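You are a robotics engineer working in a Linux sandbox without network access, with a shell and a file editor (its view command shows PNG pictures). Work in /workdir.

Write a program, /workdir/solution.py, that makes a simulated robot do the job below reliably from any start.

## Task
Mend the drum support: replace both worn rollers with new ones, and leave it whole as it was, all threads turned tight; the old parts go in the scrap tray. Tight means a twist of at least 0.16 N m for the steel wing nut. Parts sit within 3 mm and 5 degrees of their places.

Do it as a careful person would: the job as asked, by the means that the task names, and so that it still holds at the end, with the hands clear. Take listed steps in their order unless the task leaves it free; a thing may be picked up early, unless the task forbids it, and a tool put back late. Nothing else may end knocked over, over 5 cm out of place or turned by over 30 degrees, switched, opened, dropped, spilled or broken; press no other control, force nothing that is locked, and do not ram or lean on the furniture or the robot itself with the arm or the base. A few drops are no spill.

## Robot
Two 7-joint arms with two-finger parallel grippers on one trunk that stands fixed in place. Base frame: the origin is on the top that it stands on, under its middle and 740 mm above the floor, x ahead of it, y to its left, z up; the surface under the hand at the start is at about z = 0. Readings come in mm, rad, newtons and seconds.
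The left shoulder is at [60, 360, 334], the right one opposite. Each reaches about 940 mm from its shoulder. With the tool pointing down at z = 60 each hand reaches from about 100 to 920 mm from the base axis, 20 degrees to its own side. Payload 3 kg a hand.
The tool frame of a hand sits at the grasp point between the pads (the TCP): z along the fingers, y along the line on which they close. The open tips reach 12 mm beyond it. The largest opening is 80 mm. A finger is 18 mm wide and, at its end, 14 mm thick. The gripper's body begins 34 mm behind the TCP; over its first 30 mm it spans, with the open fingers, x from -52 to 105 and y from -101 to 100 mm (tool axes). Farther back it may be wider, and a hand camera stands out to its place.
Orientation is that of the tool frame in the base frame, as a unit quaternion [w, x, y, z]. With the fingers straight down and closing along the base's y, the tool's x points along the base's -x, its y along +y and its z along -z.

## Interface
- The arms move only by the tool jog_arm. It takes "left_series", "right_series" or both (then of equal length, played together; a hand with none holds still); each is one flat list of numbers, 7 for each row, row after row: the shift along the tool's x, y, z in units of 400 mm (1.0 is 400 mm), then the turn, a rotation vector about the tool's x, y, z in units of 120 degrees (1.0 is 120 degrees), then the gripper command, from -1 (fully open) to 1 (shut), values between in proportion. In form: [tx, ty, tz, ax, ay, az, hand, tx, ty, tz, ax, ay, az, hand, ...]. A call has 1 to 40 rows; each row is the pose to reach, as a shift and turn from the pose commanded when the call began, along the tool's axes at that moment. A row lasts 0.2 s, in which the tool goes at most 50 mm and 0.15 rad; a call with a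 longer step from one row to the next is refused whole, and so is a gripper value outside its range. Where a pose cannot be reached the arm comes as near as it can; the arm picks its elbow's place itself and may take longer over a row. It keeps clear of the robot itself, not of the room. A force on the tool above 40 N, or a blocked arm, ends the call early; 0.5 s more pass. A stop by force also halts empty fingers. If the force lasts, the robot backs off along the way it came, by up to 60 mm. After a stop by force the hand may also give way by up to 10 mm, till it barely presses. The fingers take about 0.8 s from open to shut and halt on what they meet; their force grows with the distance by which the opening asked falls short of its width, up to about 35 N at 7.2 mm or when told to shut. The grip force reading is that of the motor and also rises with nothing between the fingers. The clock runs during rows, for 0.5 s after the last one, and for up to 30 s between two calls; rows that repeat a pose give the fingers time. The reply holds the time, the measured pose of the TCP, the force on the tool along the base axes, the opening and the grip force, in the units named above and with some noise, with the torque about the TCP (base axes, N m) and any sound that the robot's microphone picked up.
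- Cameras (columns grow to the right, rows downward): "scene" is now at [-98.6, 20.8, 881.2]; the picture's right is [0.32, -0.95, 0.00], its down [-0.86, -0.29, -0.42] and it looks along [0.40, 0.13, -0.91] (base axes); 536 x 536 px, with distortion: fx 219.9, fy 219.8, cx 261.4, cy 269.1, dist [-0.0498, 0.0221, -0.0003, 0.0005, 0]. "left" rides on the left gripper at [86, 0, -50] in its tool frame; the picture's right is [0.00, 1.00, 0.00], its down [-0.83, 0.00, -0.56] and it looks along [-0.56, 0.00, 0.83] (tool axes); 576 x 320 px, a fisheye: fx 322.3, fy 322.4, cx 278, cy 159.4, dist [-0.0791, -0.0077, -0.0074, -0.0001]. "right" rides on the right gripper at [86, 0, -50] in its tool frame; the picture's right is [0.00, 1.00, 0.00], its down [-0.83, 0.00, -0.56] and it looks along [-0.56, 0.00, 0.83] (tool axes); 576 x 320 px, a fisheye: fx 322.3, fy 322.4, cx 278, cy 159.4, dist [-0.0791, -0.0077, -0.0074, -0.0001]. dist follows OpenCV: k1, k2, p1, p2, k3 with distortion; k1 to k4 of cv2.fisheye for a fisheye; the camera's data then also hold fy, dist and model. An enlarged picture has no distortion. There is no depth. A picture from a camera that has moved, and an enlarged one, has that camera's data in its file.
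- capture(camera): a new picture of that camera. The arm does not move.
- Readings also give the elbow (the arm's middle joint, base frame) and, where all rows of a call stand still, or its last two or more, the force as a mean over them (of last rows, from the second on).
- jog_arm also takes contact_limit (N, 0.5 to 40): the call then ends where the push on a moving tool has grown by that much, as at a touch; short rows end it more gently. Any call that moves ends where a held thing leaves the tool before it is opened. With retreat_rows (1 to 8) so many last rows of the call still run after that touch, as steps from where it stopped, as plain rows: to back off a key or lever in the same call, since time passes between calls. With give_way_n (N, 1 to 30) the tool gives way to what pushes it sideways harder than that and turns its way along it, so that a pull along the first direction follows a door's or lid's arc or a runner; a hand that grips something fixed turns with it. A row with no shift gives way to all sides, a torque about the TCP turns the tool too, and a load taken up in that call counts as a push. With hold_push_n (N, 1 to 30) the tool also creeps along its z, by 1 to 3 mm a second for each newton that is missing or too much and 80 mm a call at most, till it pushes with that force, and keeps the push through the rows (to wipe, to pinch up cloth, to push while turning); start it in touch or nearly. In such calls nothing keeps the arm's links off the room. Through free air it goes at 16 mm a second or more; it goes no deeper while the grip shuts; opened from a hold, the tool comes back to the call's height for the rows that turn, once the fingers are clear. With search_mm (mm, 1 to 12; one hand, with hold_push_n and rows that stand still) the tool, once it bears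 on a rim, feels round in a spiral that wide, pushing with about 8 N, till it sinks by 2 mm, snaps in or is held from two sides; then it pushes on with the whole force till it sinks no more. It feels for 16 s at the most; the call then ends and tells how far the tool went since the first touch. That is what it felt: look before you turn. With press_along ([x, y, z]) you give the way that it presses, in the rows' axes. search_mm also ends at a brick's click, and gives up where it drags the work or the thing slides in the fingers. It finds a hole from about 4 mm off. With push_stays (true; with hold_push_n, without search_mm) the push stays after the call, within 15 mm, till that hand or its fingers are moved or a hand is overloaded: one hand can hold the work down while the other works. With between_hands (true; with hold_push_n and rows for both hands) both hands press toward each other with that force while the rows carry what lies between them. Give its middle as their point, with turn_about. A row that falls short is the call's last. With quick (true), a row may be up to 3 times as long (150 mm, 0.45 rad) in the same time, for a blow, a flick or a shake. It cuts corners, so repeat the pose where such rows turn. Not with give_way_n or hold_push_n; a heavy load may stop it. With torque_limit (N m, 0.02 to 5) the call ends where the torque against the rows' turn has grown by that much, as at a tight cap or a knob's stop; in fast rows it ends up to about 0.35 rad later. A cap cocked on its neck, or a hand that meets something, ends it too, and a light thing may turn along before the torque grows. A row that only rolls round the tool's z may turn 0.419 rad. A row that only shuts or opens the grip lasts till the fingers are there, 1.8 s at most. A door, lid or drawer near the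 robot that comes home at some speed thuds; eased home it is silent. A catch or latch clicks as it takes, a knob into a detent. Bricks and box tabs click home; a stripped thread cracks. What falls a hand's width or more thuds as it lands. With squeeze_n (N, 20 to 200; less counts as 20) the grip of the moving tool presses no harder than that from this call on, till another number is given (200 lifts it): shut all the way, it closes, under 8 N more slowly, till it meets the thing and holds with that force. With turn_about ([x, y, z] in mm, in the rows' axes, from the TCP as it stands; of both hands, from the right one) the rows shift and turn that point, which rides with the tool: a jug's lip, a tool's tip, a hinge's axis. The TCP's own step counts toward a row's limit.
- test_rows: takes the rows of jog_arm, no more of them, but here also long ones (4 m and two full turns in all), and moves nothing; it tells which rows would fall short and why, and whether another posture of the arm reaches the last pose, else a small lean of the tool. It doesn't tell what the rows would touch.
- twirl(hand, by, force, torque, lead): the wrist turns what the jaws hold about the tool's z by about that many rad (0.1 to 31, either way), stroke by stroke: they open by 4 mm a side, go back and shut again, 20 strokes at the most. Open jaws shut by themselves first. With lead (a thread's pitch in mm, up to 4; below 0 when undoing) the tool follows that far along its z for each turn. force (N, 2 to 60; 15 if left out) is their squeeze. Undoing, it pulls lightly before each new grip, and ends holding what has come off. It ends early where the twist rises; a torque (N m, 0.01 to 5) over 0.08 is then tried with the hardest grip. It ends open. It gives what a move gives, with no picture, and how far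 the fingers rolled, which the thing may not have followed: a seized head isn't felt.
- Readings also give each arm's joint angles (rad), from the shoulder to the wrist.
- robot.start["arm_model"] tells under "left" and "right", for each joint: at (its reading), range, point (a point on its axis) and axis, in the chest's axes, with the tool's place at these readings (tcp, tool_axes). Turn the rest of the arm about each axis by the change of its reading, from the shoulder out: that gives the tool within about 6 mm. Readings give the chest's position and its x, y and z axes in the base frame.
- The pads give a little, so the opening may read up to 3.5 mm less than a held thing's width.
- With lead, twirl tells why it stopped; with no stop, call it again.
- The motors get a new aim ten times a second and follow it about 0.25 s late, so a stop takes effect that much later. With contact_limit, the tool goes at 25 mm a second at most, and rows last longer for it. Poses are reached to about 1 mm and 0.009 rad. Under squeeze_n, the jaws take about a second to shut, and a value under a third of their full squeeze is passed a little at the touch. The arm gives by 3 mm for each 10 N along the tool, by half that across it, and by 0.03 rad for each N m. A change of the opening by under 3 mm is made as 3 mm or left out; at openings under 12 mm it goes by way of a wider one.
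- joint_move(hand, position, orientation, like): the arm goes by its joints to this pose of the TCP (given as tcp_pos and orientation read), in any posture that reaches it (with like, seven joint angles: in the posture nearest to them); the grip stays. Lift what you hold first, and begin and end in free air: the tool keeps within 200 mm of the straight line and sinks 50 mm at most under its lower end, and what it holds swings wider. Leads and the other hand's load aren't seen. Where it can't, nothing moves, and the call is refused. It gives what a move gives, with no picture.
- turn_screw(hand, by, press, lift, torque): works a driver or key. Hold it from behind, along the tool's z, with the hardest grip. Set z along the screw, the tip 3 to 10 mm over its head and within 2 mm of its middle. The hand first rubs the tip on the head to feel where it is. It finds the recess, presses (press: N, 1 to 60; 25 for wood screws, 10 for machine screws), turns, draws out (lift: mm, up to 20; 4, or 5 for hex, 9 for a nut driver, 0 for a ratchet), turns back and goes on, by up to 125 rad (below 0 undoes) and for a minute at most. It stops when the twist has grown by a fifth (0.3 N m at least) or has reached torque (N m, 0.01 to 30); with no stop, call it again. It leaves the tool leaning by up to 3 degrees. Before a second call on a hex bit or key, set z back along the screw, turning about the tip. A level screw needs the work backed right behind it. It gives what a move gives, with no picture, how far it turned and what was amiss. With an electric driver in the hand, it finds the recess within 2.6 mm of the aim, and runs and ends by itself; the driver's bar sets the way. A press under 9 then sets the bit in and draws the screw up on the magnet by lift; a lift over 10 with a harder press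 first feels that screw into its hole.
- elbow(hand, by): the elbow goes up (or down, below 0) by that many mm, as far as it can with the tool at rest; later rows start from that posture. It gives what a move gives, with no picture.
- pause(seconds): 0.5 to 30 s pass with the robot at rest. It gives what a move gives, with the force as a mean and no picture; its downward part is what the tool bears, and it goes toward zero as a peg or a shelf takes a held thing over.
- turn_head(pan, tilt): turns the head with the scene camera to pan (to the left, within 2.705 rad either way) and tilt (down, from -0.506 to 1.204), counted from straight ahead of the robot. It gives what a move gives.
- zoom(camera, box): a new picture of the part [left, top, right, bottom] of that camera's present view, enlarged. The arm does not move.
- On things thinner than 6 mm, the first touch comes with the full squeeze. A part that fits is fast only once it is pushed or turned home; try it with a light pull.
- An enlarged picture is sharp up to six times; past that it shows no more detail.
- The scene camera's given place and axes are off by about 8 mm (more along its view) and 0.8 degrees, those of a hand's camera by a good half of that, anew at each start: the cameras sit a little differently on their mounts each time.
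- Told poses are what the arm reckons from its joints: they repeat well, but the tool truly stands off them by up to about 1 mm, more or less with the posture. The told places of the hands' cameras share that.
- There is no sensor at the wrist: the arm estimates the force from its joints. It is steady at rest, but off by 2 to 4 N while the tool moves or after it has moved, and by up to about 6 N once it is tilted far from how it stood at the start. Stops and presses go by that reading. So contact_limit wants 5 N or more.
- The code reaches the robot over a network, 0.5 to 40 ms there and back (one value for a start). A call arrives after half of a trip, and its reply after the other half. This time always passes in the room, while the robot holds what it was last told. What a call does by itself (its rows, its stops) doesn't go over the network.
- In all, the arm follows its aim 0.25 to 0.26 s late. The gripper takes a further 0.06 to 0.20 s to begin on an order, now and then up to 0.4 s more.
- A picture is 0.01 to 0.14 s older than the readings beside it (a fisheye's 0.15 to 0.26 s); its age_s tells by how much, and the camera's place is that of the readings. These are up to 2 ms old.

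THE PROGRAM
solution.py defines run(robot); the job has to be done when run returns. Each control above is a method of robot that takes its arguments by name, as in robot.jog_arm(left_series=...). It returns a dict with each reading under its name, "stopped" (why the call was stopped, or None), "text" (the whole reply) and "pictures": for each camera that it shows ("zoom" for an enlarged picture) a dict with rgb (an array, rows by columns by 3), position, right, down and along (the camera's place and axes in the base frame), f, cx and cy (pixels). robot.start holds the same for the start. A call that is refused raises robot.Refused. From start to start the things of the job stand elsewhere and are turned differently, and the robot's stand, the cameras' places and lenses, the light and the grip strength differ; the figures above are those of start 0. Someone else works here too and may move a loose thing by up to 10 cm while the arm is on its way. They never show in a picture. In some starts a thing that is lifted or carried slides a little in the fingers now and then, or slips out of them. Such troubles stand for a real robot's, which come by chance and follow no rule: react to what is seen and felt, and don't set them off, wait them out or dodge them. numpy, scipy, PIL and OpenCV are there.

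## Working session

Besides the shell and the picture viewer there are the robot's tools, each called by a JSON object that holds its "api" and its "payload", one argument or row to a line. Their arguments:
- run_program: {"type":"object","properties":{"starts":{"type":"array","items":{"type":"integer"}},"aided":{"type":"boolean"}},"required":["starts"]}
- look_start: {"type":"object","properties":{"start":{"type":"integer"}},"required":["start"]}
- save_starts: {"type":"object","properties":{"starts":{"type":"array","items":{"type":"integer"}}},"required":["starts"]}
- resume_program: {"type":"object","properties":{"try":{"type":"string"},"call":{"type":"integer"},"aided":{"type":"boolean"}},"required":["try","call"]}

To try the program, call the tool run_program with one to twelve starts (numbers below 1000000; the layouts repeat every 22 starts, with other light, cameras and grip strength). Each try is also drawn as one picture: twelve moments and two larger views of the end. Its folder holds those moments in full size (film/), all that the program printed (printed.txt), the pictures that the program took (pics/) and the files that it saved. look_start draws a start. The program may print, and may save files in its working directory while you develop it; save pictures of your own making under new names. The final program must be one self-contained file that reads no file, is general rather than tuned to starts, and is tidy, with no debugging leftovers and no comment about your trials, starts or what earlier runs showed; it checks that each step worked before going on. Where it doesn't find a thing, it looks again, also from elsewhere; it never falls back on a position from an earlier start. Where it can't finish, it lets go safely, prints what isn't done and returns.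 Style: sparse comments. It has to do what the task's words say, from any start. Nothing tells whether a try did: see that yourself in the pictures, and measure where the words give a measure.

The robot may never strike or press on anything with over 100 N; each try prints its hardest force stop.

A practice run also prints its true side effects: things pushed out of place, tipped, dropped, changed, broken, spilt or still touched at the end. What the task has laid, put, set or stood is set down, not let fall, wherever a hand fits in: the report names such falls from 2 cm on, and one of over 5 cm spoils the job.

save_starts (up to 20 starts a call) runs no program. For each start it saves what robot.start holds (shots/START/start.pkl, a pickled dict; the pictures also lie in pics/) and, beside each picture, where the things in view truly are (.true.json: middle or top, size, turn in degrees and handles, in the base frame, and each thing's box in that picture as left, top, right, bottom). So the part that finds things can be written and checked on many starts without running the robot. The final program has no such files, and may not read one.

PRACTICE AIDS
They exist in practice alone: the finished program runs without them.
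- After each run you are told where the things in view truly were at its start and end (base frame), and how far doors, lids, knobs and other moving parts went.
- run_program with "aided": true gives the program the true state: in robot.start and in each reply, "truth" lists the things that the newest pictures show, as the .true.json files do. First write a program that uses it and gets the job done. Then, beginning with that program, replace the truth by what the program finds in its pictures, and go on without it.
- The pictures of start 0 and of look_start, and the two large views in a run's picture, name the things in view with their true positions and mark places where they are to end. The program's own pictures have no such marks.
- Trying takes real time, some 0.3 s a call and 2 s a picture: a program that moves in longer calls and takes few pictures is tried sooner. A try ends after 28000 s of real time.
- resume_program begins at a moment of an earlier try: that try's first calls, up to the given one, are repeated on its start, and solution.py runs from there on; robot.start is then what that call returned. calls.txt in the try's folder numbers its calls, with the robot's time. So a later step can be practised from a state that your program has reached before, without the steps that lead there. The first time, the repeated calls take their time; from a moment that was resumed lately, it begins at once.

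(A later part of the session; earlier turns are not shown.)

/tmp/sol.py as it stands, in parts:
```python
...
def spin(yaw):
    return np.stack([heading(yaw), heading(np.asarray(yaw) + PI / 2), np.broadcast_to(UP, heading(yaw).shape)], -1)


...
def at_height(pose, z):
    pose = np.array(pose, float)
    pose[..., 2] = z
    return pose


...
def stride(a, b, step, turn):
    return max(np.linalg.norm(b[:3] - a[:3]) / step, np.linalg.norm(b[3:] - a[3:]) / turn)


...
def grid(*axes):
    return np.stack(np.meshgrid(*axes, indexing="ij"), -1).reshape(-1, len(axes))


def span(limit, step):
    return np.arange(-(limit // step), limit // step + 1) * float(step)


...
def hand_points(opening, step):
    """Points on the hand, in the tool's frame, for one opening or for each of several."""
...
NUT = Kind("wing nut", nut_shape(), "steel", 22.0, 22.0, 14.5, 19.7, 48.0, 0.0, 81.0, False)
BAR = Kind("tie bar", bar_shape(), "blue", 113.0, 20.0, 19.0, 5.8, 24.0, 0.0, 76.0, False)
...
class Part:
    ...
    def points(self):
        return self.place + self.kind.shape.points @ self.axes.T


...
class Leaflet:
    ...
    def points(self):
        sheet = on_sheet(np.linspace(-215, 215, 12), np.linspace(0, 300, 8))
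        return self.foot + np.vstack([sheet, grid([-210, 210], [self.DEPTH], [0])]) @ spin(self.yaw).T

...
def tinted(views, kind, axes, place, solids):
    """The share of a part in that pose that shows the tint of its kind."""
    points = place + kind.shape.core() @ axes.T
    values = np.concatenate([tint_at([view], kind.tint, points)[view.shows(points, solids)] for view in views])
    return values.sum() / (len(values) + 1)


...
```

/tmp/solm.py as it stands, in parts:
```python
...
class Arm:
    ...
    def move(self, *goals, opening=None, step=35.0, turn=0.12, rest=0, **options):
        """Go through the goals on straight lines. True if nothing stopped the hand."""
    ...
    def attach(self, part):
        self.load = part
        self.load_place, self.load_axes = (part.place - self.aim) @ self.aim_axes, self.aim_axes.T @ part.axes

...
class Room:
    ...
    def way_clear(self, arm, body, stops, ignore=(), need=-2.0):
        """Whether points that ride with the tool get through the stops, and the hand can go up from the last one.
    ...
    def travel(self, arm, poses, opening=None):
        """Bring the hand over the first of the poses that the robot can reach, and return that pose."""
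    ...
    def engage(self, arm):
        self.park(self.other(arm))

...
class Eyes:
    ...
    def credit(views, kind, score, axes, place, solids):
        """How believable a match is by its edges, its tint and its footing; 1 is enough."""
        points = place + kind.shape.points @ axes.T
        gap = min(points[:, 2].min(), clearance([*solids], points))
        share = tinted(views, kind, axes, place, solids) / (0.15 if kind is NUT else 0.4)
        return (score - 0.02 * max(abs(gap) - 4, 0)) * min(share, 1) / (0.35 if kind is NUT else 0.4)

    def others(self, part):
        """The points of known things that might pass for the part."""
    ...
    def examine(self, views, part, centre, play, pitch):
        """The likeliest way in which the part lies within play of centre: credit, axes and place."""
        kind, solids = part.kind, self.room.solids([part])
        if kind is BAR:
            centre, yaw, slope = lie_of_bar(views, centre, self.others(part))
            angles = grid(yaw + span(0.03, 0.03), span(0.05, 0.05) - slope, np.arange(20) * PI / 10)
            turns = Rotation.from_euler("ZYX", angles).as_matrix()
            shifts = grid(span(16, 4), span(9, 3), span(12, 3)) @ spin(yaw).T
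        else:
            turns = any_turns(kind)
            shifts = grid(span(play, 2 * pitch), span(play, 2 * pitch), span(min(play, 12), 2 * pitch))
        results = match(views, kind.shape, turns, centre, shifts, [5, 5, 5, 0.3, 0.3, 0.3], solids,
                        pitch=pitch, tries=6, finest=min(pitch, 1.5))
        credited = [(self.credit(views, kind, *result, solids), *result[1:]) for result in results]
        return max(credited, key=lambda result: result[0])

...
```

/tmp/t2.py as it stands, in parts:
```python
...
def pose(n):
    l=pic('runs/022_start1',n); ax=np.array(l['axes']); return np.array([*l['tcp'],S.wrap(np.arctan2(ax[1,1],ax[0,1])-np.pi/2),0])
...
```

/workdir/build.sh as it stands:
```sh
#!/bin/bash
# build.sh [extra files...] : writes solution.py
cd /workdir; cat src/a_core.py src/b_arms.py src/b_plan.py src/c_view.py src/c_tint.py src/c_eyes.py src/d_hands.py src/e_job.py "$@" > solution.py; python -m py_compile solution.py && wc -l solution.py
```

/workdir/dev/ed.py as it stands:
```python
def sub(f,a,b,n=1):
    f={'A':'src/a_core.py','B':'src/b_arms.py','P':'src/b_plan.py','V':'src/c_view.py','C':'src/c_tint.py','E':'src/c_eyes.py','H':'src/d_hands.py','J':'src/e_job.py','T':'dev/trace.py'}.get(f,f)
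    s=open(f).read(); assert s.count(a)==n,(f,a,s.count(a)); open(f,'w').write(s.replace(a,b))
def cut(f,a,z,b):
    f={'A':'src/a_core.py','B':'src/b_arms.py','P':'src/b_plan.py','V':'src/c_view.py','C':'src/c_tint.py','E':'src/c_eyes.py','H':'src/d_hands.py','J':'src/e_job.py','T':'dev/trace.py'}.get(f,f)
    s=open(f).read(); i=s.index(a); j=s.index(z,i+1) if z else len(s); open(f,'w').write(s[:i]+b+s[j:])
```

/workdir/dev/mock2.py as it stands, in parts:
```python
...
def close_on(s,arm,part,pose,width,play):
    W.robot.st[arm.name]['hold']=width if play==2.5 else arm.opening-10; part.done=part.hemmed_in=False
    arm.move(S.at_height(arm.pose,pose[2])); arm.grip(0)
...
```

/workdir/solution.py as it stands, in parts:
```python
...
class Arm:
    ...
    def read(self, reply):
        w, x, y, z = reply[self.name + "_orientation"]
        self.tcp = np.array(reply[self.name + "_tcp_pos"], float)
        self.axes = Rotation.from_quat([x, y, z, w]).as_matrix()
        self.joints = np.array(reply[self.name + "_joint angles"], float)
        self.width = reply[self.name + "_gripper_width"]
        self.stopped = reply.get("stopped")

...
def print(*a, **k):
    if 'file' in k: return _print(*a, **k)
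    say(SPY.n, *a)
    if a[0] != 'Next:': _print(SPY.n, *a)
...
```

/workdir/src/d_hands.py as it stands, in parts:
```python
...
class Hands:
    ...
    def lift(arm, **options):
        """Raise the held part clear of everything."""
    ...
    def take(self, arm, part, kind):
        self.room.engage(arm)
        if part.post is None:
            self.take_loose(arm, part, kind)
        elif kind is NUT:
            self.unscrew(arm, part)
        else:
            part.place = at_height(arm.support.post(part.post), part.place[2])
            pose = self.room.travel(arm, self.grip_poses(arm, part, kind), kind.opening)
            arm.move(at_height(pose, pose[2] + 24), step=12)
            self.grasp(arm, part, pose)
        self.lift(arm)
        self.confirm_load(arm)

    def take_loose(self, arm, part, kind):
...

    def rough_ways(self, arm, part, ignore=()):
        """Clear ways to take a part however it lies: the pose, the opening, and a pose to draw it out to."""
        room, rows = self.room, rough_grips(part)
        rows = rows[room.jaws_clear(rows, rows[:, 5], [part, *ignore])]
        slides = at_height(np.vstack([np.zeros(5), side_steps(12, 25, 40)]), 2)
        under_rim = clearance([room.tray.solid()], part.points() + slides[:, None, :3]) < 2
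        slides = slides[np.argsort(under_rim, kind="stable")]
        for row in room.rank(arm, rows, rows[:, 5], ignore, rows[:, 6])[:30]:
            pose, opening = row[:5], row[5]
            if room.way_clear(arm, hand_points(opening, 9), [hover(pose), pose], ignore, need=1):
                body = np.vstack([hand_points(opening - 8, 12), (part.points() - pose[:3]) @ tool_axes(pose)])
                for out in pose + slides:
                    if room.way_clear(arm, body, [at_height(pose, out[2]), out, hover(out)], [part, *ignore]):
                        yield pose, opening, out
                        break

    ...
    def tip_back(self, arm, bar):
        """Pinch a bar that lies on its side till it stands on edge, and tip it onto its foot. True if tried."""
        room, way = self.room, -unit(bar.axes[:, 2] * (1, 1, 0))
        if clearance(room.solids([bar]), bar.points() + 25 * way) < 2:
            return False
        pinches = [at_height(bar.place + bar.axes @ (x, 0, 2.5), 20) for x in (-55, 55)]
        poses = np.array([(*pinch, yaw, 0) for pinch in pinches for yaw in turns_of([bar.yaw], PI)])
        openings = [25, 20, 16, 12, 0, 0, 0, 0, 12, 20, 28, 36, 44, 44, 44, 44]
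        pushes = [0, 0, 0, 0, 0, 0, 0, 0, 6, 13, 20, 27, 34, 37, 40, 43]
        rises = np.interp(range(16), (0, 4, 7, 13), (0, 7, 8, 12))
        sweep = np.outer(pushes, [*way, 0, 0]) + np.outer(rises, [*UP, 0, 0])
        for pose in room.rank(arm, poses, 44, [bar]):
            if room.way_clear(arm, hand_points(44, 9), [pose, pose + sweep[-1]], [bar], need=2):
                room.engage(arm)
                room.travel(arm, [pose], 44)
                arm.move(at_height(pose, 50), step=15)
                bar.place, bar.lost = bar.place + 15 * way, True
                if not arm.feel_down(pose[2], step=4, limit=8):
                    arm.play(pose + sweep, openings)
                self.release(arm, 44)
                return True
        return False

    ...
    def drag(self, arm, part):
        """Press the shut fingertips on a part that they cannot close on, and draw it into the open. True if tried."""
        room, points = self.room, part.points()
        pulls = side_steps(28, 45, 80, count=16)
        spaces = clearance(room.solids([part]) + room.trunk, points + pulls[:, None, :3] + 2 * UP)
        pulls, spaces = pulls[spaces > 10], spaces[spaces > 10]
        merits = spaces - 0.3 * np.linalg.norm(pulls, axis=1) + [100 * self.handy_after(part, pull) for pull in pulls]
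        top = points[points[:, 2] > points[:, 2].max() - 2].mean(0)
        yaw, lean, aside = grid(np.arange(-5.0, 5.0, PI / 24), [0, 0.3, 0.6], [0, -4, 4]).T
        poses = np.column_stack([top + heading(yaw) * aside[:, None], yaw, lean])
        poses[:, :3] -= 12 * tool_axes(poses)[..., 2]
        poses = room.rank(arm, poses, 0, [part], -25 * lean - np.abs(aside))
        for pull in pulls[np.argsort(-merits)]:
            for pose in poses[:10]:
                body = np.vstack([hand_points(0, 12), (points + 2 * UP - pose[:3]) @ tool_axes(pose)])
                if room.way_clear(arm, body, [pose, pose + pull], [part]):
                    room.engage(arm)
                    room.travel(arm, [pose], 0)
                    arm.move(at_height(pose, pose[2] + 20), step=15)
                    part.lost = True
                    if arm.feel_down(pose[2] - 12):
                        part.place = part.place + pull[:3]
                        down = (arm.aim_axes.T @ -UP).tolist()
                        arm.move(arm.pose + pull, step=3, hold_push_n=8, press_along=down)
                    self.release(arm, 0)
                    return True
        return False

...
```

```bash
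cd /workdir; rm -rf src_v6; cp -r src src_v6; PYTHONPATH=dev python - <<'EOF'
from ed import *
sub('E','''        share = tinted(views, kind, axes, place, solids) / (0.15 if kind is NUT else 0.4)
''','''        share = tinted(views, kind, axes, place, solids) / (0.15 if kind is NUT else 0.4)
        if kind is BAR and axes[2, 2] < -0.72:
            score *= 0.8  # with its faint rib, an upright bar looks much like one upside down
''')
sub('E','shifts = grid(span(16, 4), span(9, 3), span(12, 3)) @ spin(yaw).T','shifts = grid(span(16, 4), span(9, 3), span(12, 3) + 6) @ spin(yaw).T')
sub('H','''    def rough_ways(self, arm, part, ignore=()):''','''    def approach(self, arm, pose, opening):
        """Go over the pose. False if the arm cannot; the pose is then no longer chosen."""
        room = self.room
        if sum(stride(pose, snag, 10, 0.2) < 1 for snag in room.snags[arm]) < 2:
            room.engage(arm)
            with suppress(OutOfReach):
                room.travel(arm, [pose], opening)
                return True
        room.snags[arm] += [pose, pose]
        return False

    def rough_ways(self, arm, part, ignore=()):''')
sub('H','''            self.room.engage(arm)
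            try:
                self.room.travel(arm, [pose], opening)
            except OutOfReach:
                self.room.snags[arm] += [pose, pose]
                continue
            arm.move(at_height(pose, min(arm.pose[2], max(pose[2], part.points()[:, 2].max()) + 25)), step=15)
            self.close_on(arm, part, pose, opening / 2, opening / 2 - 1)
            arm.attach(part)
            arm.move(at_height(pose, out[2]), out, step=5)
            self.lift(arm)
            return True
''','''            if self.approach(arm, pose, opening):
                arm.move(at_height(pose, min(arm.pose[2], max(pose[2], part.points()[:, 2].max()) + 25)), step=15)
                self.close_on(arm, part, pose, opening / 2, opening / 2 - 1)
                arm.attach(part)
                arm.move(at_height(pose, out[2]), out, step=5)
                self.lift(arm)
                return True
''')
sub('H','''            if room.way_clear(arm, hand_points(44, 9), [pose, pose + sweep[-1]], [bar], need=2):
                room.engage(arm)
                room.travel(arm, [pose], 44)
''','''            clear = room.way_clear(arm, hand_points(44, 9), [pose, pose + sweep[-1]], [bar], need=2)
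            if clear and self.approach(arm, pose, 44):
''')
sub('H','''                if room.way_clear(arm, body, [pose, pose + pull], [part]):
                    room.engage(arm)
                    room.travel(arm, [pose], 0)
''','''                if room.way_clear(arm, body, [pose, pose + pull], [part]) and self.approach(arm, pose, 0):
''')
EOF
cat dev/mock2.py
```

```text
"""Planner-only runs: python dev/mock2.py first count [drop chance] ; seeds <22 are the real layouts."""
import sys,os,json,pickle,time,math,io,contextlib,traceback,collections
os.environ['OMP_NUM_THREADS']=os.environ['OPENBLAS_NUM_THREADS']='1'
sys.path.insert(0,'/workdir/dev')
import numpy as np, types
from scipy.spatial.transform import Rotation as Rot
S=types.ModuleType('S')
src=''.join(open(f'/workdir/src/{n}.py').read() for n in ['a_core','b_arms','b_plan','c_view','c_tint','c_eyes','d_hands','e_job'])
open('/tmp/solm.py','w').write(src); exec(compile(src,'/tmp/solm.py','exec'),S.__dict__)
UP=S.UP
def real(n):
    T=json.load(open(f'/workdir/shots/{n}/pics/000_scene.true.json'))['things']
    g=lambda name:[(np.array((t.get('centre') or t.get('top'))[:2]+[0.]),math.radians(t['yaw'])) for t in T if t['name']==name]
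    return dict(support=g('tie bar')[0],tray=g('drum scrap')[0],leaflet=g('drum support leaflet')[0],new=[x[0] for x in g('new roller')])
_G={}
def hull(n):
    if n not in _G:
        st=pickle.load(open(f'/workdir/shots/{n}/start.pkl','rb')); v=S.View(st['pictures']['scene']); v.table=S.table_colour(v.rgb); _G[n]=S.table_top([v])
    return _G[n].copy()
def world(seed):
    rng=np.random.default_rng(seed); seed=seed%22 if seed>=1100 else seed; base=seed if seed<22 else int(rng.choice([0,1,4,6,12,14,21,17])); L=real(base); ground=hull(base)
    def make(L):
        c,y=L['leaflet']
        return S.Support(*L['support']),S.Tray(*L['tray']),S.Leaflet(c-96.5*S.heading(y+np.pi/2),y)
    if seed>=22:
        c0,y0=L['support']
        for _ in range(5000):
            c,y=c0+np.r_[rng.normal(size=2)*15,0],y0+rng.normal()*0.05
            def moved(p,o): return c+S.spin(y-o['support'][1])@(p-o['support'][0])+np.r_[rng.normal(size=2)*25,0]
            o=[real(rng.integers(22)) for _ in range(4)]
            L=dict(support=(c,y),tray=(moved(o[0]['tray'][0],o[0]),y+rng.normal()*0.4),leaflet=(moved(o[1]['leaflet'][0],o[1]),y+rng.normal()*0.18),new=[moved(o[2]['new'][0],o[2]),moved(o[3]['new'][1],o[3])])
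            if base in(12,21) or rng.random()<.15:
                L['tray']=(c-rng.uniform(230,330)*S.heading(y+rng.normal()*.3),y+rng.normal()*.4); L['new']=[c+rng.uniform(130,380)*S.heading(rng.uniform(-3.2,3.2)) for _ in 'ab']
            su,tr,le=make(L); tp=tr.centre+S.Tray.SHAPE.points@S.spin(tr.yaw).T; rp=[p+S.ring(29,15) for p in L['new']]; sp=su.centre+(S.outline(130,55,10)+(0,17,0))@S.spin(su.yaw).T
            cl=S.clearance; trunk=S.trunk_solids()
            edge=lambda P:min(ground[S.flat_distance(ground,p).argmin(),3]-S.flat_distance(ground,p).min() for p in P[::3])
            if cl([le.solid()],sp)>30 and cl(su.solids()+[le.solid()]+trunk,tp)>30 and all(cl(su.solids()+[le.solid(),S.prism(tr.centre,0,40,(88,58),tr.yaw)]+trunk,r)>30 for r in rp) and np.linalg.norm(L['new'][0]-L['new'][1])>100 and edge(tp)>20 and all(edge(r)>30 for r in rp) and max(np.linalg.norm(p) for p in L['new']+[tr.centre])<800: break
    su,tr,le=make(L)
    things=su.solids()+[S.prism(tr.centre,0,40,(88,58),tr.yaw),le.solid()]+[S.prism(p,0,30,radius=29) for p in L['new']]+S.trunk_solids()
    ground[:,2]=np.clip(S.clearance(things,(ground[:,:3]*(1,1,0)+3*UP)[:,None])-8,0,ground[:,3])
    return base,su,tr,le,L['new'],ground,rng
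class Robot:
    class Refused(Exception): pass
    def __init__(s,n):
        s.start=pickle.load(open(f'/workdir/shots/{n}/start.pkl','rb')); s.st={}; s.calls=0
        for h in ('left','right'):
            a=S.Arm(s,h); s.st[h]=dict(p=a.tcp,R=a.axes,w=80,hold=0,yaw=a.pose[3],chain=a.chain,q=a.joints)
    def reply(s,text=''):
        s.calls+=1; r=dict(stopped=None,text=text)
        for h,a in s.st.items():
            q=Rot.from_matrix(a['R']).as_quat(); r.update({h+'_tcp_pos':a['p'].copy(),h+'_orientation':[q[3],*q[:3]],h+'_gripper_width':a['w'],h+'_joint angles':a['q']})
        return r
    def elbow(s,**k): return s.reply()
    test_rows=elbow
    def jog_arm(s,**k):
        h='left' if 'left_series' in k else 'right'; a=s.st[h]; rows=np.array(k[h+'_series']).reshape(-1,7); assert len(rows)<=40
        p0,R0=a['p'].copy(),a['R'].copy()
        for r in rows:
            p=p0+R0@r[:3]*400; R=R0@Rot.from_rotvec(r[3:6]*2*np.pi/3).as_matrix(); w=40*(1-r[6])
            rv=Rot.from_matrix(a['R'].T@R).as_rotvec(); assert np.linalg.norm(p-a['p'])<=50 and (np.linalg.norm(rv)<=.15 or (abs(rv[2])<.419 and np.linalg.norm(rv[:2])<.02)),(p-a['p'],rv)
            a['yaw']+=S.wrap(math.atan2(R[1,1],R[0,1])-math.pi/2-a['yaw']); a['p'],a['R']=p,R; a['w']=max(w,a['hold'])
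        q,ok=a['chain'].joints_for(np.array([[*a['p'],a['yaw'],math.asin(a['R'][2,0])]])); a['q']=q[0]
        return s.reply('' if ok[0] else 'out of reach')
W=types.SimpleNamespace()
class Cams:
    def __init__(s,*a): s.first={None:None}; s.errors={}
    def capture(s,arm): return types.SimpleNamespace(arm=arm)
    def zoom(s,arm,*a): return types.SimpleNamespace(arm=arm)
S.Cameras=Cams; E=S.Eyes; H=S.Hands
def chart(s):
    r=s.room; r.ground,r.support,r.tray,r.leaflet=W.ground,W.su,W.tr,W.le; s.rollers=W.new; return []
E.chart=chart; E.align=lambda s,su:None
E.overview=lambda s:[s.room.park(a) for a in s.room.arms]
S.locate=lambda *a:(1,W.su.centre,W.su.yaw)
S.calibrate=lambda sights,su:(W.su,np.zeros(6),1)
types.SimpleNamespace
class V:
    def __init__(s,arm): s.arm=arm
    def corrected(s,e): return s
Cams.capture=lambda s,arm:V(arm); Cams.zoom=lambda s,arm,*a:V(arm)
S.match=lambda *a,**k:[(1,S.spin(W.su.yaw),None)]
E.spot_tray=E.is_bare=E.spot=lambda *a:True
E.held=lambda *a:None
S.fit_edges=lambda *a,**k:(0,1); S.tinted=lambda *a:1
def settle(part):
    """The nearest stable way of lying on the table."""
    k=part.kind; a=part.axes; tilt=math.degrees(math.acos(np.clip(a[2,2],-1,1)))
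    if k is S.BAR: goal=0 if tilt<88 else 126
    elif k is S.NUT: goal=0 if tilt<50 else 90 if 80<tilt<100 else 127
    else: goal=0 if min(tilt,180-tilt)<45 else 90
    if k is S.BAR: axes=S.spin(part.yaw)@S.rotation([math.radians(goal)*np.sign(a[2,1] or 1),0,0])
    else: axes=S.spin(math.atan2(a[1,2],a[0,2])+np.pi/2 if goal else part.yaw)@S.rotation([math.radians(goal),0,0])
    c=part.centre; part.axes=axes; part.place=c-axes@k.shape.middle; part.place[2]-=part.points()[:,2].min()
def examine(s,views,part,centre,*a):
    p=S.copy.copy(W.true.pop(part,part))
    if p.post is None and p.points()[:,2].min()<10: settle(p)
    return 2,p.axes,p.place
E.examine=examine
E.guesses=lambda s,views,part:[W.true.get(part,part).centre]
def close_on(s,arm,part,pose,width,play):
    W.robot.st[arm.name]['hold']=width if play==2.5 else arm.opening-10; part.done=part.hemmed_in=False
    arm.move(S.at_height(arm.pose,pose[2])); arm.grip(0)
H.close_on=close_on
def lower(arm,z): arm.move(S.at_height(arm.pose,z)); return 0
H.lower=staticmethod(lower)
_tip=H.tip_back
def tip(s,arm,bar):
    r=_tip(s,arm,bar)
    if r: bar.stand(bar.centre*(1,1,0),bar.yaw)
    return r
H.tip_back=tip
_drag=H.drag
def drag(s,arm,part):
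    fd=arm.feel_down; arm.feel_down=lambda z,**k:(fd(z+12,**k),True)[1]
    try: return _drag(s,arm,part)
    finally: del arm.feel_down
H.drag=drag
_turn=H.turn_nut
H.turn_nut=lambda s,arm,yaw,**k:_turn(s,arm,yaw,**k) and arm.load.place[2]>S.NUT.seat
_play=S.Arm.play
def play(s,poses,openings,**k):
    poses=np.array(poses,float); part=s.load; rng=W.rng
    if part and os.environ.get("KIND","") in part.kind.name and W.drops<W.most and not k and (poses[-1,2]>s.pose[2]+15 or np.linalg.norm(poses[-1,:2]-s.pose[:2])>60) and rng.random()<W.chance:
        W.drops+=1; n=rng.integers(len(poses))+1; _play(s,poses[:n],0); room=W.job.room; kind=part.kind
        for i in range(2000):
            p=S.Part(kind,s.tcp*(1,1,0)+np.r_[rng.normal(size=2)*rng.choice([15,50,110]),0],rng.uniform(-3.2,3.2) if kind is not S.BAR else s.pose[3]+rng.normal()*.4)
            p.axes=p.axes@S.rotation([math.radians(rng.choice([0,0,126] if kind is S.BAR else [0,90,127] if kind is S.NUT else [0,0,90])),0,0]); settle(p)
            g=W.ground[S.flat_distance(W.ground,p.centre).argmin()]
            if S.clearance(room.solids([part])+room.trunk,p.points())>0 and g[3]>30 and not room.tray.holds(p.centre): break
        W.true[part]=p; W.last=(kind.name,np.round(p.centre).tolist(),round(math.degrees(math.acos(p.axes[2,2]))))
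        print('DROP',*W.last); W.robot.st[s.name]['hold']=0
        return _play(s,poses[n-1:n],0)
    return _play(s,poses,openings,**k)
S.Arm.play=play
def one(seed,chance=0,most=1,verbose=False):
    base,W.su,W.tr,W.le,W.new,W.ground,W.rng=world(seed); W.robot=Robot(base); W.drops=0; W.chance=chance; W.most=most; W.true={}; W.last=None
    o=io.StringIO(); t=time.process_time(); res='OK'
    with contextlib.redirect_stdout(sys.stdout if verbose else o):
        W.job=job=S.Job(W.robot)
        try: job.work(); job.withdraw()
        except S.Trouble as e: res='FAIL '+str(e)
        except Exception: res='CRASH '+traceback.format_exc()[-600:]
    L=[l for l in o.getvalue().split('\n') if l.startswith(('Setback','While')) and 'slipped' not in l]
    return f"{seed} base {base} {res} calls {W.robot.calls} {time.process_time()-t:.0f}s {job.worker and job.worker.name} {W.last or ''} {dict(collections.Counter(L)) or ''}"
if __name__=='__main__':
    a,n=int(sys.argv[1]),int(sys.argv[2]); ch=float(sys.argv[3]) if len(sys.argv)>3 else 0
    if n==1: print(one(a,ch,verbose=True)); print(W.su.centre,W.su.yaw,W.tr.centre,W.tr.yaw,W.le.foot,W.le.yaw,W.new)
    else:
        import multiprocessing as mp, functools
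        with mp.Pool(2) as P:
            for r in P.imap_unordered(functools.partial(one,chance=ch),range(a,a+n)): print(r,flush=True)
```

```bash
cd /workdir; PYTHONPATH=dev python - <<'EOF'
from ed import *
cut('H','        if sum(stride(pose, snag, 10, 0.2)','    def rough_ways','''        if sum(stride(pose, snag, 10, 0.2) < 1 for snag in room.snags[arm]) > 1:
            return False
        room.engage(arm)
        try:
            room.travel(arm, [pose], opening)
        except OutOfReach:
            room.snags[arm] += [pose, pose]
            return False
        return True

''')
EOF
./build.sh; (timeout 570 python dev/mock2.py 0 22) | sort -n | cut -c1-200
```

```text
2331 solution.py
0 base 0 OK calls 461 16s left  
1 base 1 OK calls 463 11s left  
2 base 2 OK calls 458 16s left  
3 base 3 OK calls 462 12s left  
4 base 4 OK calls 458 17s left  
5 base 5 OK calls 462 15s left  
6 base 6 OK calls 456 11s left  
7 base 7 OK calls 457 11s left  
8 base 8 OK calls 457 17s left  
9 base 9 OK calls 459 19s left  
10 base 10 OK calls 456 14s left  
11 base 11 OK calls 455 16s left  
12 base 12 OK calls 475 10s right  
13 base 13 OK calls 455 11s left  
14 base 14 OK calls 476 14s right  
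15 base 15 OK calls 462 18s left  
16 base 16 OK calls 459 17s left  
17 base 17 OK calls 464 13s left  
18 base 18 OK calls 467 19s left  
19 base 19 OK calls 459 12s left  
20 base 20 OK calls 464 19s left  
21 base 21 OK calls 465 11s right  
```

```bash
cd /workdir; ./build.sh dev/trace.py dev/bardrops.py
```

```text
2457 solution.py
```

{"api": "run_program", "payload": {
  "starts": [14,42,30,12],
  "aided": true
}}

```text
start 14: the program ran to its end; ended at 1366 s after 853 calls; force stops 0; side effects: none; picture: runs/058_start14/film.png
truly, at the start (base frame, mm): new roller middle [173.0, 204.0, 15.0], turned -4.0 degrees; spacer sleeve middle [315.0, 360.0, 67.0], turned -90.0 degrees; new roller middle [405.0, -191.0, 15.0], turned 85.0 degrees; spacer sleeve middle [315.0, 180.0, 67.0], turned -90.0 degrees; tie bar middle [315.0, 270.0, 86.0], turned -90.0 degrees; idler pulley middle [360.0, 270.0, 37.0], turned -90.0 degrees; steel wing nut middle [315.0, 360.0, 92.0], turned -90.0 degrees; steel wing nut middle [315.0, 180.0, 92.0], turned -90.0 degrees; pulley clip middle [360.0, 270.0, 52.0], turned -90.0 degrees; worn roller middle [315.0, 360.0, 43.0], turned -90.0 degrees; worn roller middle [315.0, 180.0, 43.0], turned -90.0 degrees; drum scrap top [437.0, 561.0, 4.0], turned -81.0 degrees; drum support leaflet middle [609.0, 195.0, 133.0], turned -97.0 degrees; scrap tray middle [437.0, 561.0, 18.0], turned -81.0 degrees
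truly, at the end (base frame, mm): new roller middle [315.0, 180.0, 43.0], turned -19.0 degrees; spacer sleeve middle [316.0, 360.0, 67.0], turned -121.0 degrees; new roller middle [315.0, 360.0, 43.0], turned -5.0 degrees; tie bar middle [315.0, 270.0, 86.0], turned -90.0 degrees; idler pulley middle [360.0, 270.0, 37.0], turned -90.0 degrees; steel wing nut middle [315.0, 360.0, 92.0], turned 88.0 degrees; steel wing nut middle [315.0, 180.0, 92.0], turned -92.0 degrees; pulley clip middle [360.0, 270.0, 52.0], turned -90.0 degrees; worn roller middle [444.0, 526.0, 19.0], turned -55.0 degrees; worn roller middle [433.0, 591.0, 19.0], turned -94.0 degrees; drum scrap top [438.0, 561.0, 4.0], turned -81.0 degrees
226 Setback: the tie bar slipped out of the right hand
267 Setback: the tie bar is slipping out of the right hand
306 Setback: the tie bar slipped out of the right hand
399 Setback: the right arm fell short of a pose
590 Setback: the sleeve slipped out of the right hand
664 Setback: the wing nut slipped out of the right hand
851 The drum support is mended.

start 42: the program ran to its end; ended at 1404 s after 859 calls; force stops 0; side effects: none; picture: runs/058_start42/film.png
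truly, at the start (base frame, mm): new roller middle [96.0, 69.0, 15.0], turned -12.0 degrees; spacer sleeve middle [407.0, 244.0, 67.0], turned -135.0 degrees; new roller middle [90.0, -61.0, 15.0], turned 106.0 degrees; spacer sleeve middle [279.0, 117.0, 67.0], turned -135.0 degrees; tie bar middle [343.0, 180.0, 86.0], turned -135.0 degrees; idler pulley middle [375.0, 148.0, 37.0], turned -135.0 degrees; steel wing nut middle [407.0, 244.0, 92.0], turned -135.0 degrees; steel wing nut middle [279.0, 117.0, 92.0], turned -135.0 degrees; pulley clip middle [375.0, 148.0, 52.0], turned -135.0 degrees; worn roller middle [407.0, 244.0, 43.0], turned -135.0 degrees; worn roller middle [279.0, 117.0, 43.0], turned -135.0 degrees; drum scrap top [439.0, 451.0, 4.0], turned -153.0 degrees; drum support leaflet middle [578.0, 65.0, 133.0], turned -133.0 degrees; scrap tray middle [439.0, 451.0, 18.0], turned -153.0 degrees
truly, at the end (base frame, mm): new roller middle [280.0, 118.0, 43.0], turned -13.0 degrees; spacer sleeve middle [407.0, 244.0, 67.0], turned 173.0 degrees; new roller middle [407.0, 244.0, 43.0], turned 109.0 degrees; spacer sleeve middle [280.0, 117.0, 67.0], turned -180.0 degrees; tie bar middle [343.0, 180.0, 86.0], turned -135.0 degrees; idler pulley middle [375.0, 148.0, 37.0], turned -135.0 degrees; steel wing nut middle [407.0, 244.0, 92.0], turned 28.0 degrees; steel wing nut middle [279.0, 117.0, 92.0], turned -137.0 degrees; pulley clip middle [375.0, 148.0, 52.0], turned -135.0 degrees; worn roller middle [472.0, 467.0, 19.0], turned -152.0 degrees; worn roller middle [413.0, 438.0, 19.0], turned -67.0 degrees; drum scrap top [440.0, 451.0, 4.0], turned -153.0 degrees
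214 Setback: the tie bar is slipping out of the left hand
392 Setback: the new roller is not where it was
533 Setback: the tie bar slipped out of the left hand
577 Setback: the tie bar slipped out of the left hand
855 The drum support is mended.

start 30: the program ran to its end; ended at 1343 s after 808 calls; force stops 0; side effects: none; picture: runs/058_start30/film.png
truly, at the start (base frame, mm): new roller middle [166.0, -109.0, 15.0], turned 11.0 degrees; spacer sleeve middle [407.0, 244.0, 67.0], turned -135.0 degrees; new roller middle [144.0, 132.0, 15.0], turned -132.0 degrees; spacer sleeve middle [279.0, 117.0, 67.0], turned -135.0 degrees; tie bar middle [343.0, 180.0, 86.0], turned -135.0 degrees; idler pulley middle [375.0, 148.0, 37.0], turned -135.0 degrees; steel wing nut middle [407.0, 244.0, 92.0], turned -135.0 degrees; steel wing nut middle [279.0, 117.0, 92.0], turned -135.0 degrees; pulley clip middle [375.0, 148.0, 52.0], turned -135.0 degrees; worn roller middle [407.0, 244.0, 43.0], turned -135.0 degrees; worn roller middle [279.0, 117.0, 43.0], turned -135.0 degrees; drum scrap top [533.0, 409.0, 4.0], turned -170.0 degrees; drum support leaflet middle [519.0, -18.0, 133.0], turned -152.0 degrees; scrap tray middle [533.0, 409.0, 18.0], turned -170.0 degrees
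truly, at the end (base frame, mm): new roller middle [407.0, 243.0, 43.0], turned 11.0 degrees; new roller middle [279.0, 117.0, 43.0], turned -132.0 degrees; spacer sleeve middle [280.0, 117.0, 67.0], turned -84.0 degrees; tie bar middle [343.0, 180.0, 86.0], turned -135.0 degrees; idler pulley middle [375.0, 148.0, 37.0], turned -135.0 degrees; steel wing nut middle [407.0, 244.0, 92.0], turned 44.0 degrees; steel wing nut middle [279.0, 117.0, 92.0], turned -137.0 degrees; pulley clip middle [375.0, 148.0, 52.0], turned -135.0 degrees; worn roller middle [499.0, 403.0, 19.0], turned -39.0 degrees; worn roller middle [563.0, 414.0, 19.0], turned -99.0 degrees; drum scrap top [534.0, 409.0, 4.0], turned -170.0 degrees
419 Setback: the tie bar slipped out of the left hand
464 Setback: the tie bar slipped out of the left hand
504 Setback: the tie bar slipped out of the left hand
806 The drum support is mended.

start 12: the program ran to its end; ended at 1387 s after 837 calls; force stops 0; side effects: none; picture: runs/058_start12/film.png
truly, at the start (base frame, mm): new roller middle [616.0, -498.0, 15.0], turned -113.0 degrees; spacer sleeve middle [322.0, -159.0, 67.0], turned -45.0 degrees; new roller middle [462.0, -113.0, 15.0], turned -83.0 degrees; spacer sleeve middle [449.0, -286.0, 67.0], turned -45.0 degrees; tie bar middle [385.0, -223.0, 86.0], turned -45.0 degrees; idler pulley middle [417.0, -191.0, 37.0], turned -45.0 degrees; steel wing nut middle [322.0, -159.0, 92.0], turned -45.0 degrees; steel wing nut middle [449.0, -286.0, 92.0], turned -45.0 degrees; pulley clip middle [417.0, -191.0, 52.0], turned -45.0 degrees; worn roller middle [322.0, -159.0, 43.0], turned -45.0 degrees; worn roller middle [449.0, -286.0, 43.0], turned -45.0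 degrees; drum scrap top [129.0, -141.0, 4.0], turned -76.0 degrees; drum support leaflet middle [600.0, 2.0, 133.0], turned -46.0 degrees
truly, at the end (base frame, mm): new roller middle [323.0, -159.0, 43.0], turned -108.0 degrees; spacer sleeve middle [322.0, -158.0, 67.0], turned -14.0 degrees; new roller middle [449.0, -287.0, 43.0], turned -83.0 degrees; spacer sleeve middle [449.0, -286.0, 67.0], turned -54.0 degrees; tie bar middle [386.0, -223.0, 86.0], turned -45.0 degrees; idler pulley middle [417.0, -191.0, 37.0], turned -45.0 degrees; steel wing nut middle [322.0, -159.0, 92.0], turned 134.0 degrees; steel wing nut middle [449.0, -286.0, 92.0], turned -46.0 degrees; pulley clip middle [417.0, -191.0, 52.0], turned -45.0 degrees; worn roller middle [138.0, -175.0, 19.0], turned -100.0 degrees; worn roller middle [123.0, -110.0, 19.0], turned -105.0 degrees; drum scrap top [129.0, -141.0, 4.0], turned -76.0 degrees
228 Setback: the tie bar slipped out of the right hand
266 Setback: the tie bar slipped out of the right hand
311 Setback: the tie bar slipped out of the right hand
633 Setback: the wing nut is not where it was
832 The drum support is mended.
```

```bash
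cd /workdir; python dev/rep.py 058 | grep -v "test \|swing" | cut -c1-190
```

```text
== runs/058_start12 {'cal': 0.71, 'tray': 0.69, 'spot': 0.56, 'held': 0.51, 'whole': 0.55} 
    lower 146 4.4
    DROP 226 tie bar [385.0, -222.0, 135.0, 2.0, 0.0]
    228 Setback: the tie bar slipped out of the right hand
    228 Next: find the tie bar
    inspect 257 True [385.6, -222.8, 85.9] tilt 0 err [-0.4, 0.2, -0.1] true tilt 0 post 0.5
    DROP 264 tie bar [385.0, -222.0, 115.0, 2.0, 0.0]
    266 Setback: the tie bar slipped out of the right hand
    268 Next: find the tie bar
    inspect 299 True [385.7, -222.2, 85.8] tilt 0 err [-0.3, 0.8, -0.2] true tilt 0 post 0.5
    DROP 309 tie bar [395.0, -358.0, 135.0, 2.0, 0.0]
    311 Setback: the tie bar slipped out of the right hand
    311 Next: find the tie bar
    inspect 340 True [407.4, -340.2, 9.5] tilt 179 err [0.4, 0.8, -0.5] true tilt 180 post None
    340 Next: stand the tie bar on the table
    TIP 340 False right
    TIP 354 True left
    inspect 376 True [395.4, -360.1, 8.2] tilt 126 err [0.4, 0.9, 0.2] true tilt 126 post None
    376 Next: stand the tie bar on the table
    TIP 376 False right
    TIP 376 False left
    inspect 410 True [411.1, -541.0, 7.5] tilt 126 err [0.1, 0.0, -0.5] true tilt 126 post None
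    410 Next: stand the tie bar on the table
    TIP 418 True right
    inspect 431 True [395.8, -555.5, 10.0] tilt 0 err [-0.2, 0.5, 0.0] true tilt 0 post None
    PUT 558 right new roller
    PUT 575 right new roller
    PUT 592 right sleeve
    PUT 609 right sleeve
    PUT 628 right tie bar
    spot 633 False 0.03 0.0 [439.3, -430.9, 11.0] tilt 0 err [-39.7, 39.1, -0.0] true tilt 0
    633 Setback: the wing nut is not where it was
    635 Next: find the wing nut
    inspect 665 True [479.1, -469.6, 11.0] tilt 0 err [0.1, 0.4, -0.0] true tilt 0 post None
== runs/058_start14 {'cal': 0.65, 'tray': 0.61, 'spot': 0.59, 'held': 0.52, 'whole': 0.68} 
    DROP 224 tie bar [315.0, 270.0, 119.0, 2.0, 0.0]
    226 Setback: the tie bar slipped out of the right hand
    228 Next: find the tie bar
    inspect 258 True [314.1, 270.7, 86.2] tilt 0 err [-0.9, 0.7, 0.2] true tilt 0 post 0.5
    DROP 265 tie bar [315.0, 270.0, 103.0, 2.0, 0.0]
    267 Setback: the tie bar is slipping out of the right hand
    lower 268 88.1
    271 Next: find the tie bar
    inspect 298 True [314.8, 270.8, 85.7] tilt 0 err [-0.2, 0.8, -0.3] true tilt 0 post 0.5
    DROP 304 tie bar [315.0, 270.0, 122.0, 2.0, 0.0]
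    306 Setback: the tie bar slipped out of the right hand
    308 Next: find the tie bar
    inspect 335 True [314.8, 269.6, 85.9] tilt 0 err [-0.2, 0.6, -0.1] true tilt 0 post 0.5
    399 Setback: the right arm fell short of a pose
    410 Next: find the worn roller
    inspect 443 True [263.9, 95.1, 15.0] tilt 0 err [-0.1, 0.1, 0.0] true tilt 0 post None
    PUT 534 right new roller
    PUT 554 right new roller
    PUT 577 right sleeve
    stop 590 stopped in row 5 (right hand): the held thing left the tool; the commanded pose is now the measured one
    590 Setback: the sleeve slipped out of the right hand
    592 Next: find the sleeve
    inspect 619 True [182.1, 16.6, 9.0] tilt 0 err [0.1, 0.6, 0.0] true tilt 0 post None
    PUT 636 right sleeve
    PUT 655 right tie bar
    stop 664 stopped in row 6 (right hand): the held thing left the tool; the commanded pose is now the measured one
    664 Setback: the wing nut slipped out of the right hand
    666 Next: find the wing nut
    inspect 694 True [199.7, 97.1, 11.0] tilt 0 err [-0.3, 0.1, -0.0] true tilt 0 post None
== runs/058_start30 {'cal': 0.7, 'tray': 0.58, 'spot': 0.5, 'held': 0.43, 'whole': 0.55} 
    lower 338 51.8
    PUT 344 left new roller
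    PUT 364 left new roller
    PUT 384 left sleeve
    PUT 404 left sleeve
    DROP 417 tie bar [393.0, 443.0, 135.0, -2.0, 0.0]
    SOUND 418 heard: thud
    419 Setback: the tie bar slipped out of the left hand
    419 Next: find the tie bar
    inspect 449 True [392.0, 438.3, 10.0] tilt 0 err [1.0, 1.3, 0.0] true tilt 0 post None
    DROP 462 tie bar [374.0, 342.0, 135.0, -2.0, 0.0]
    464 Setback: the tie bar slipped out of the left hand
    464 Next: find the tie bar
    inspect 494 True [377.4, 352.7, 28.0] tilt 12 err [0.4, 0.7, -1.0] true tilt 12 post None
    494 Next: stand the tie bar on the table
    DROP 502 tie bar [383.0, 380.0, 74.0, -2.0, 0.0]
    504 Setback: the tie bar slipped out of the left hand
    506 Next: find the tie bar
    inspect 536 False [381.4, 379.9, 9.8] tilt 12 err [34.4, 3.9, 1.8] true tilt 126 post None
    inspect 562 True [347.6, 376.9, 7.0] tilt 125 err [0.6, 0.9, -1.0] true tilt 126 post None
    562 Next: stand the tie bar on the table
    TIP 562 False left
    TIP 562 False right
    lower 582 6.4
    inspect 600 True [391.8, 544.5, 13.1] tilt 89 err [0.8, 1.5, -0.9] true tilt 90 post None
    600 Next: stand the tie bar on the table
    TIP 609 True left
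    inspect 623 True [407.2, 529.2, 10.0] tilt 0 err [0.2, 1.2, 0.0] true tilt 0 post None
    PUT 645 left tie bar
== runs/058_start42 {'cal': 0.73, 'tray': 0.56, 'spot': 0.57, 'held': 0.48, 'whole': 0.56} 
    DROP 212 tie bar [344.0, 181.0, 103.0, -2.0, 0.0]
    214 Setback: the tie bar is slipping out of the left hand
    lower 215 87.8
    218 Next: find the tie bar
    inspect 251 True [343.9, 181.1, 85.3] tilt 0 err [0.9, 1.1, -0.7] true tilt 0 post 0.5
    spot 392 False 0.02 0.0 [90.8, -60.6, 15.0] tilt 0 err [-67.2, -9.6, 0.0] true tilt 0
    392 Setback: the new roller is not where it was
    394 Next: find the new roller
    inspect 431 True [158.6, -50.8, 15.0] tilt 0 err [0.6, 0.2, 0.0] true tilt 0 post None
    lower 451 52.1
    PUT 457 left new roller
    PUT 476 left new roller
    PUT 498 left sleeve
    PUT 520 left sleeve
    DROP 531 tie bar [360.0, 592.0, 135.0, -2.0, 0.0]
    SOUND 532 heard: thud
    533 Setback: the tie bar slipped out of the left hand
    533 Next: find the tie bar
    inspect 562 True [359.1, 591.6, 10.0] tilt 0 err [0.1, 1.6, 0.0] true tilt 0 post None
    DROP 575 tie bar [380.0, 504.0, 136.0, -2.0, 0.0]
    577 Setback: the tie bar slipped out of the left hand
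    577 Next: find the tie bar
    inspect 607 True [359.6, 529.5, 7.0] tilt 126 err [0.6, 1.5, -1.0] true tilt 126 post None
    607 Next: stand the tie bar on the table
    TIP 607 False left
    TIP 607 False right
    inspect 640 True [357.3, 610.0, 7.2] tilt 126 err [1.3, 1.0, -0.8] true tilt 126 post None
    640 Next: stand the tie bar on the table
    TIP 649 True left
    inspect 663 True [372.7, 594.9, 10.0] tilt 0 err [0.7, 1.9, 0.0] true tilt 0 post None
    PUT 685 left tie bar
    lower 708 6.5
```

```bash
cd /workdir; awk '/^ *3[5-9][0-9]|^ *4[01][0-9]/' runs/058_start14/calls.txt | cut -c1-200 | sed -n 28,70p; grep -n -B14 -A12 "fell short" runs/058_start14/trace.txt | cut -c1-250
```

```text
377 590.0 s jog_arm
378 594.7 s jog_arm
379 595.6 s jog_arm
380 596.8 s jog_arm
381 597.9 s jog_arm
382 598.8 s elbow
383 598.9 s test_rows
384 598.9 s test_rows
385 599.0 s test_rows
386 601.9 s jog_arm
387 604.8 s jog_arm
388 606.3 s jog_arm
389 608.1 s jog_arm
390 609.7 s jog_arm
391 612.4 s jog_arm
392 612.7 s test_rows
393 614.3 s jog_arm
394 615.1 s elbow
395 617.5 s jog_arm
396 618.8 s elbow
397 618.8 s capture
398 620.4 s jog_arm
399 623.9 s jog_arm
400 628.5 s jog_arm
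401 629.6 s elbow
402 629.6 s test_rows
403 632.2 s jog_arm
404 633.6 s elbow
405 633.7 s capture
406 635.2 s jog_arm
407 640.0 s jog_arm
408 641.1 s jog_arm
409 642.2 s jog_arm
410 643.4 s jog_arm
411 644.7 s elbow
412 644.7 s test_rows
413 647.2 s jog_arm
414 648.1 s elbow
415 648.1 s capture
416 649.2 s elbow
417 649.2 s test_rows
418 652.1 s jog_arm
419 653.0 s elbow
63-335 Next: take off the tie bar
64-  closed 342 right [315.12, 269.99, 94.88, 1.57, 0.0] 5.8
65-  lower 349 -0.6
66-352 Next: take off the sleeve
67-  closed 358 right [315.26, 359.99, 73.0, 1.54, 0.0] 20.3
68-  lower 364 0.6
69-367 Next: take off the sleeve
70-  closed 372 right [314.97, 179.99, 73.0, 1.02, 0.0] 19.7
71-  lower 378 -0.3
72-381 Next: take off the worn roller
73-  test 383 right hand would fall short: row 2, 3, 4 (row 2: the arm would meet the other arm; short by 50.0 mm and 0.367 rad; another posture of the arm reaches the last p
74-  test 384 right hand would fall short: row 3, 4, 5 (row 3: the arm would meet the other arm; short by 7.0 mm and 0.052 rad; another posture of the arm reaches the last po
75-  closed 390 right [315.73, 358.05, 51.0, -1.33, 0.66] 55.8
76-  swing 395 right 55 -> 223 elbow [312.0, -354.0, 541.0] pose [375.3, 46.0, 135.5, -1.9, 0.7] j [-0.3, 0.8, 1.3, 2.5, 0.9, -0.5, 1.5]
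77:399 Setback: the right arm fell short of a pose
78-  swing 404 right 170 -> 78 elbow [196.0, -278.0, 619.0] pose [265.9, 94.3, 135.0, -0.9, 0.7] j [0.1, 0.3, 1.0, 2.5, 1.0, 0.4, 1.0]
79-  lower 407 -0.2
80-  swing 410 right 142 -> 76 elbow [194.0, -277.0, 620.0] pose [265.2, 93.6, 134.7, -0.9, 0.7] j [0.1, 0.3, 0.9, 2.5, 1.0, 0.4, 1.0]
81-410 Next: find the worn roller
82-  examine 427 3 [269.0, 80.0, 20.0] credit 1.22 [264.0, 95.0, 14.0] tilt 0
83-  examine 427 3 [291.0, 112.0, 20.0] credit 1.22 [264.0, 95.0, 15.0] tilt 0
84-  examine 427 3 [232.0, 80.0, 20.0] credit 1.22 [264.0, 95.0, 14.0] tilt 0
85-  examine 427 2 [-29.0, 117.0, 20.0] credit 0.58 [-57.0, 121.0, 24.0] tilt 35
86-  examine 427 2 [353.0, 250.0, 35.0] credit 0.06 [352.0, 265.0, 46.0] tilt 11
87-  examine 427 1 [173.0, 203.0, 20.0] credit 0.12 [172.0, 205.0, 14.0] tilt 0
88-  examine 443 3 [264.0, 95.0, 14.0] credit 1.79 [264.0, 95.0, 16.0] tilt 0
89-  inspect 443 True [263.9, 95.1, 15.0] tilt 0 err [-0.1, 0.1, 0.0] true tilt 0 post None
```

View /workdir/runs/058_start14/film.png

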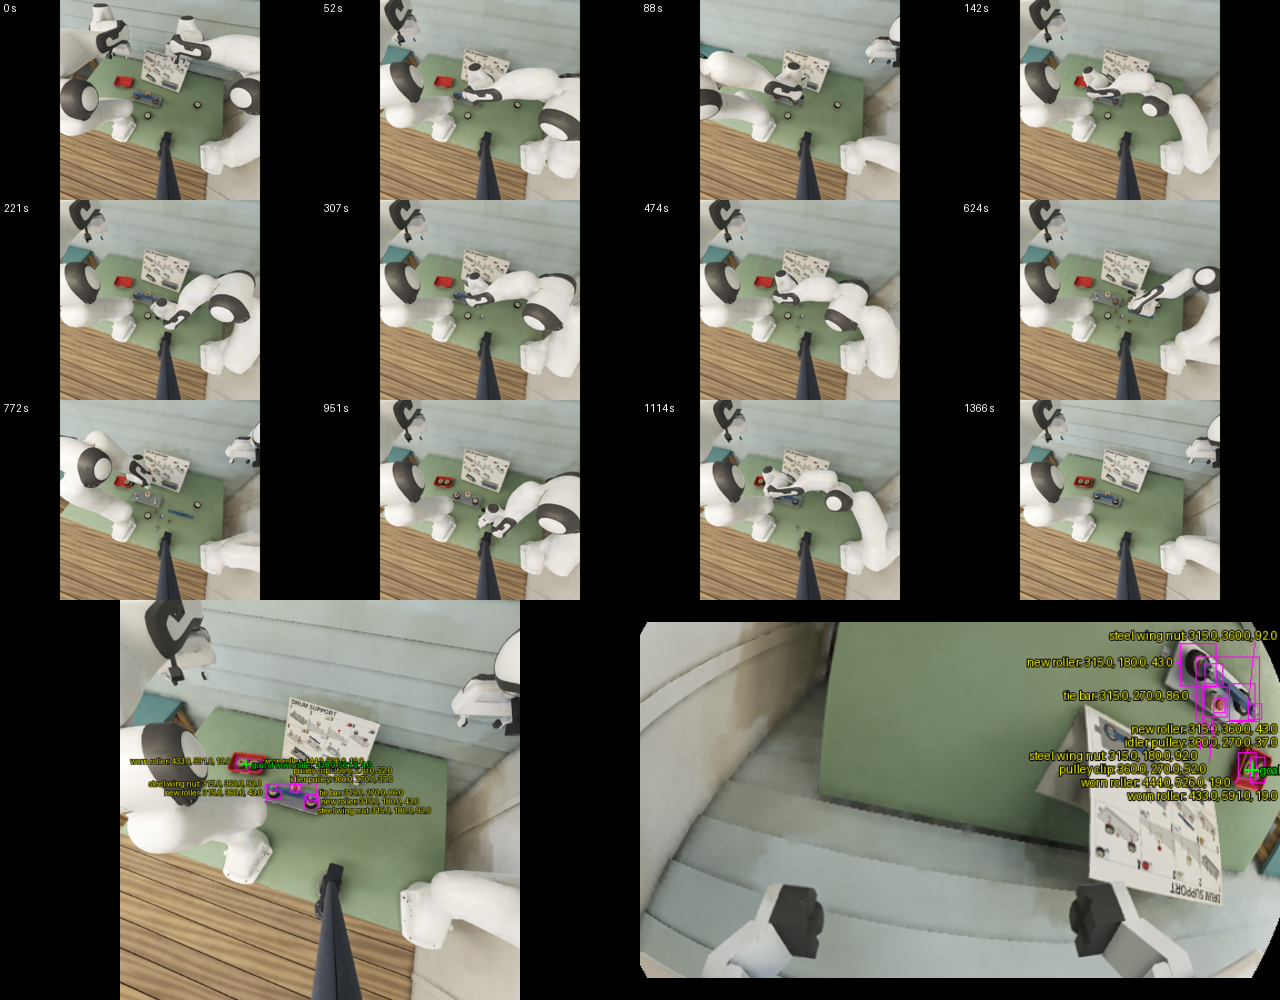

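```bash
cd /workdir; ./build.sh; awk 'length>120' solution.py; python -m pyflakes solution.py 2>&1 | head; python - <<'EOF'
import ast,re,collections
s=open('/workdir/solution.py').read(); t=ast.parse(s)
names=collections.Counter(re.findall(r'[A-Za-z_]\w*',s))
for n in ast.walk(t):
    if isinstance(n,(ast.FunctionDef,ast.ClassDef)) and names[n.name]<2: print('unused',n.name)
    if isinstance(n,ast.Name) and isinstance(n.ctx,ast.Store) and names[n.id]<2: print('unused var',n.id)
    if isinstance(n,ast.Attribute) and isinstance(n.ctx,ast.Store) and names[n.attr]<2: print('unused attr',n.attr)
    if isinstance(n,ast.alias) and names[n.asname or n.name]<2: print('unused import',n.name)
    if isinstance(n,ast.FunctionDef):
        loads={m.id for m in ast.walk(n) if isinstance(m,ast.Name) and isinstance(m.ctx,ast.Load)}
        for m in ast.walk(n):
            if isinstance(m,ast.Name) and isinstance(m.ctx,ast.Store) and m.id not in loads and m.id!='_': print('local unused',n.name,m.id)
        for a in n.args.args:
            if a.arg not in loads: print('arg unused',n.name,a.arg)
EOF
grep -n "open(\|truth\|pickle\|json" solution.py; md5sum solution.py
```

```text
2331 solution.py
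python3.13: No module named pyflakes
arg unused turn_nut self
f65ffc00cae70956580a86c518208b4a  solution.py
```

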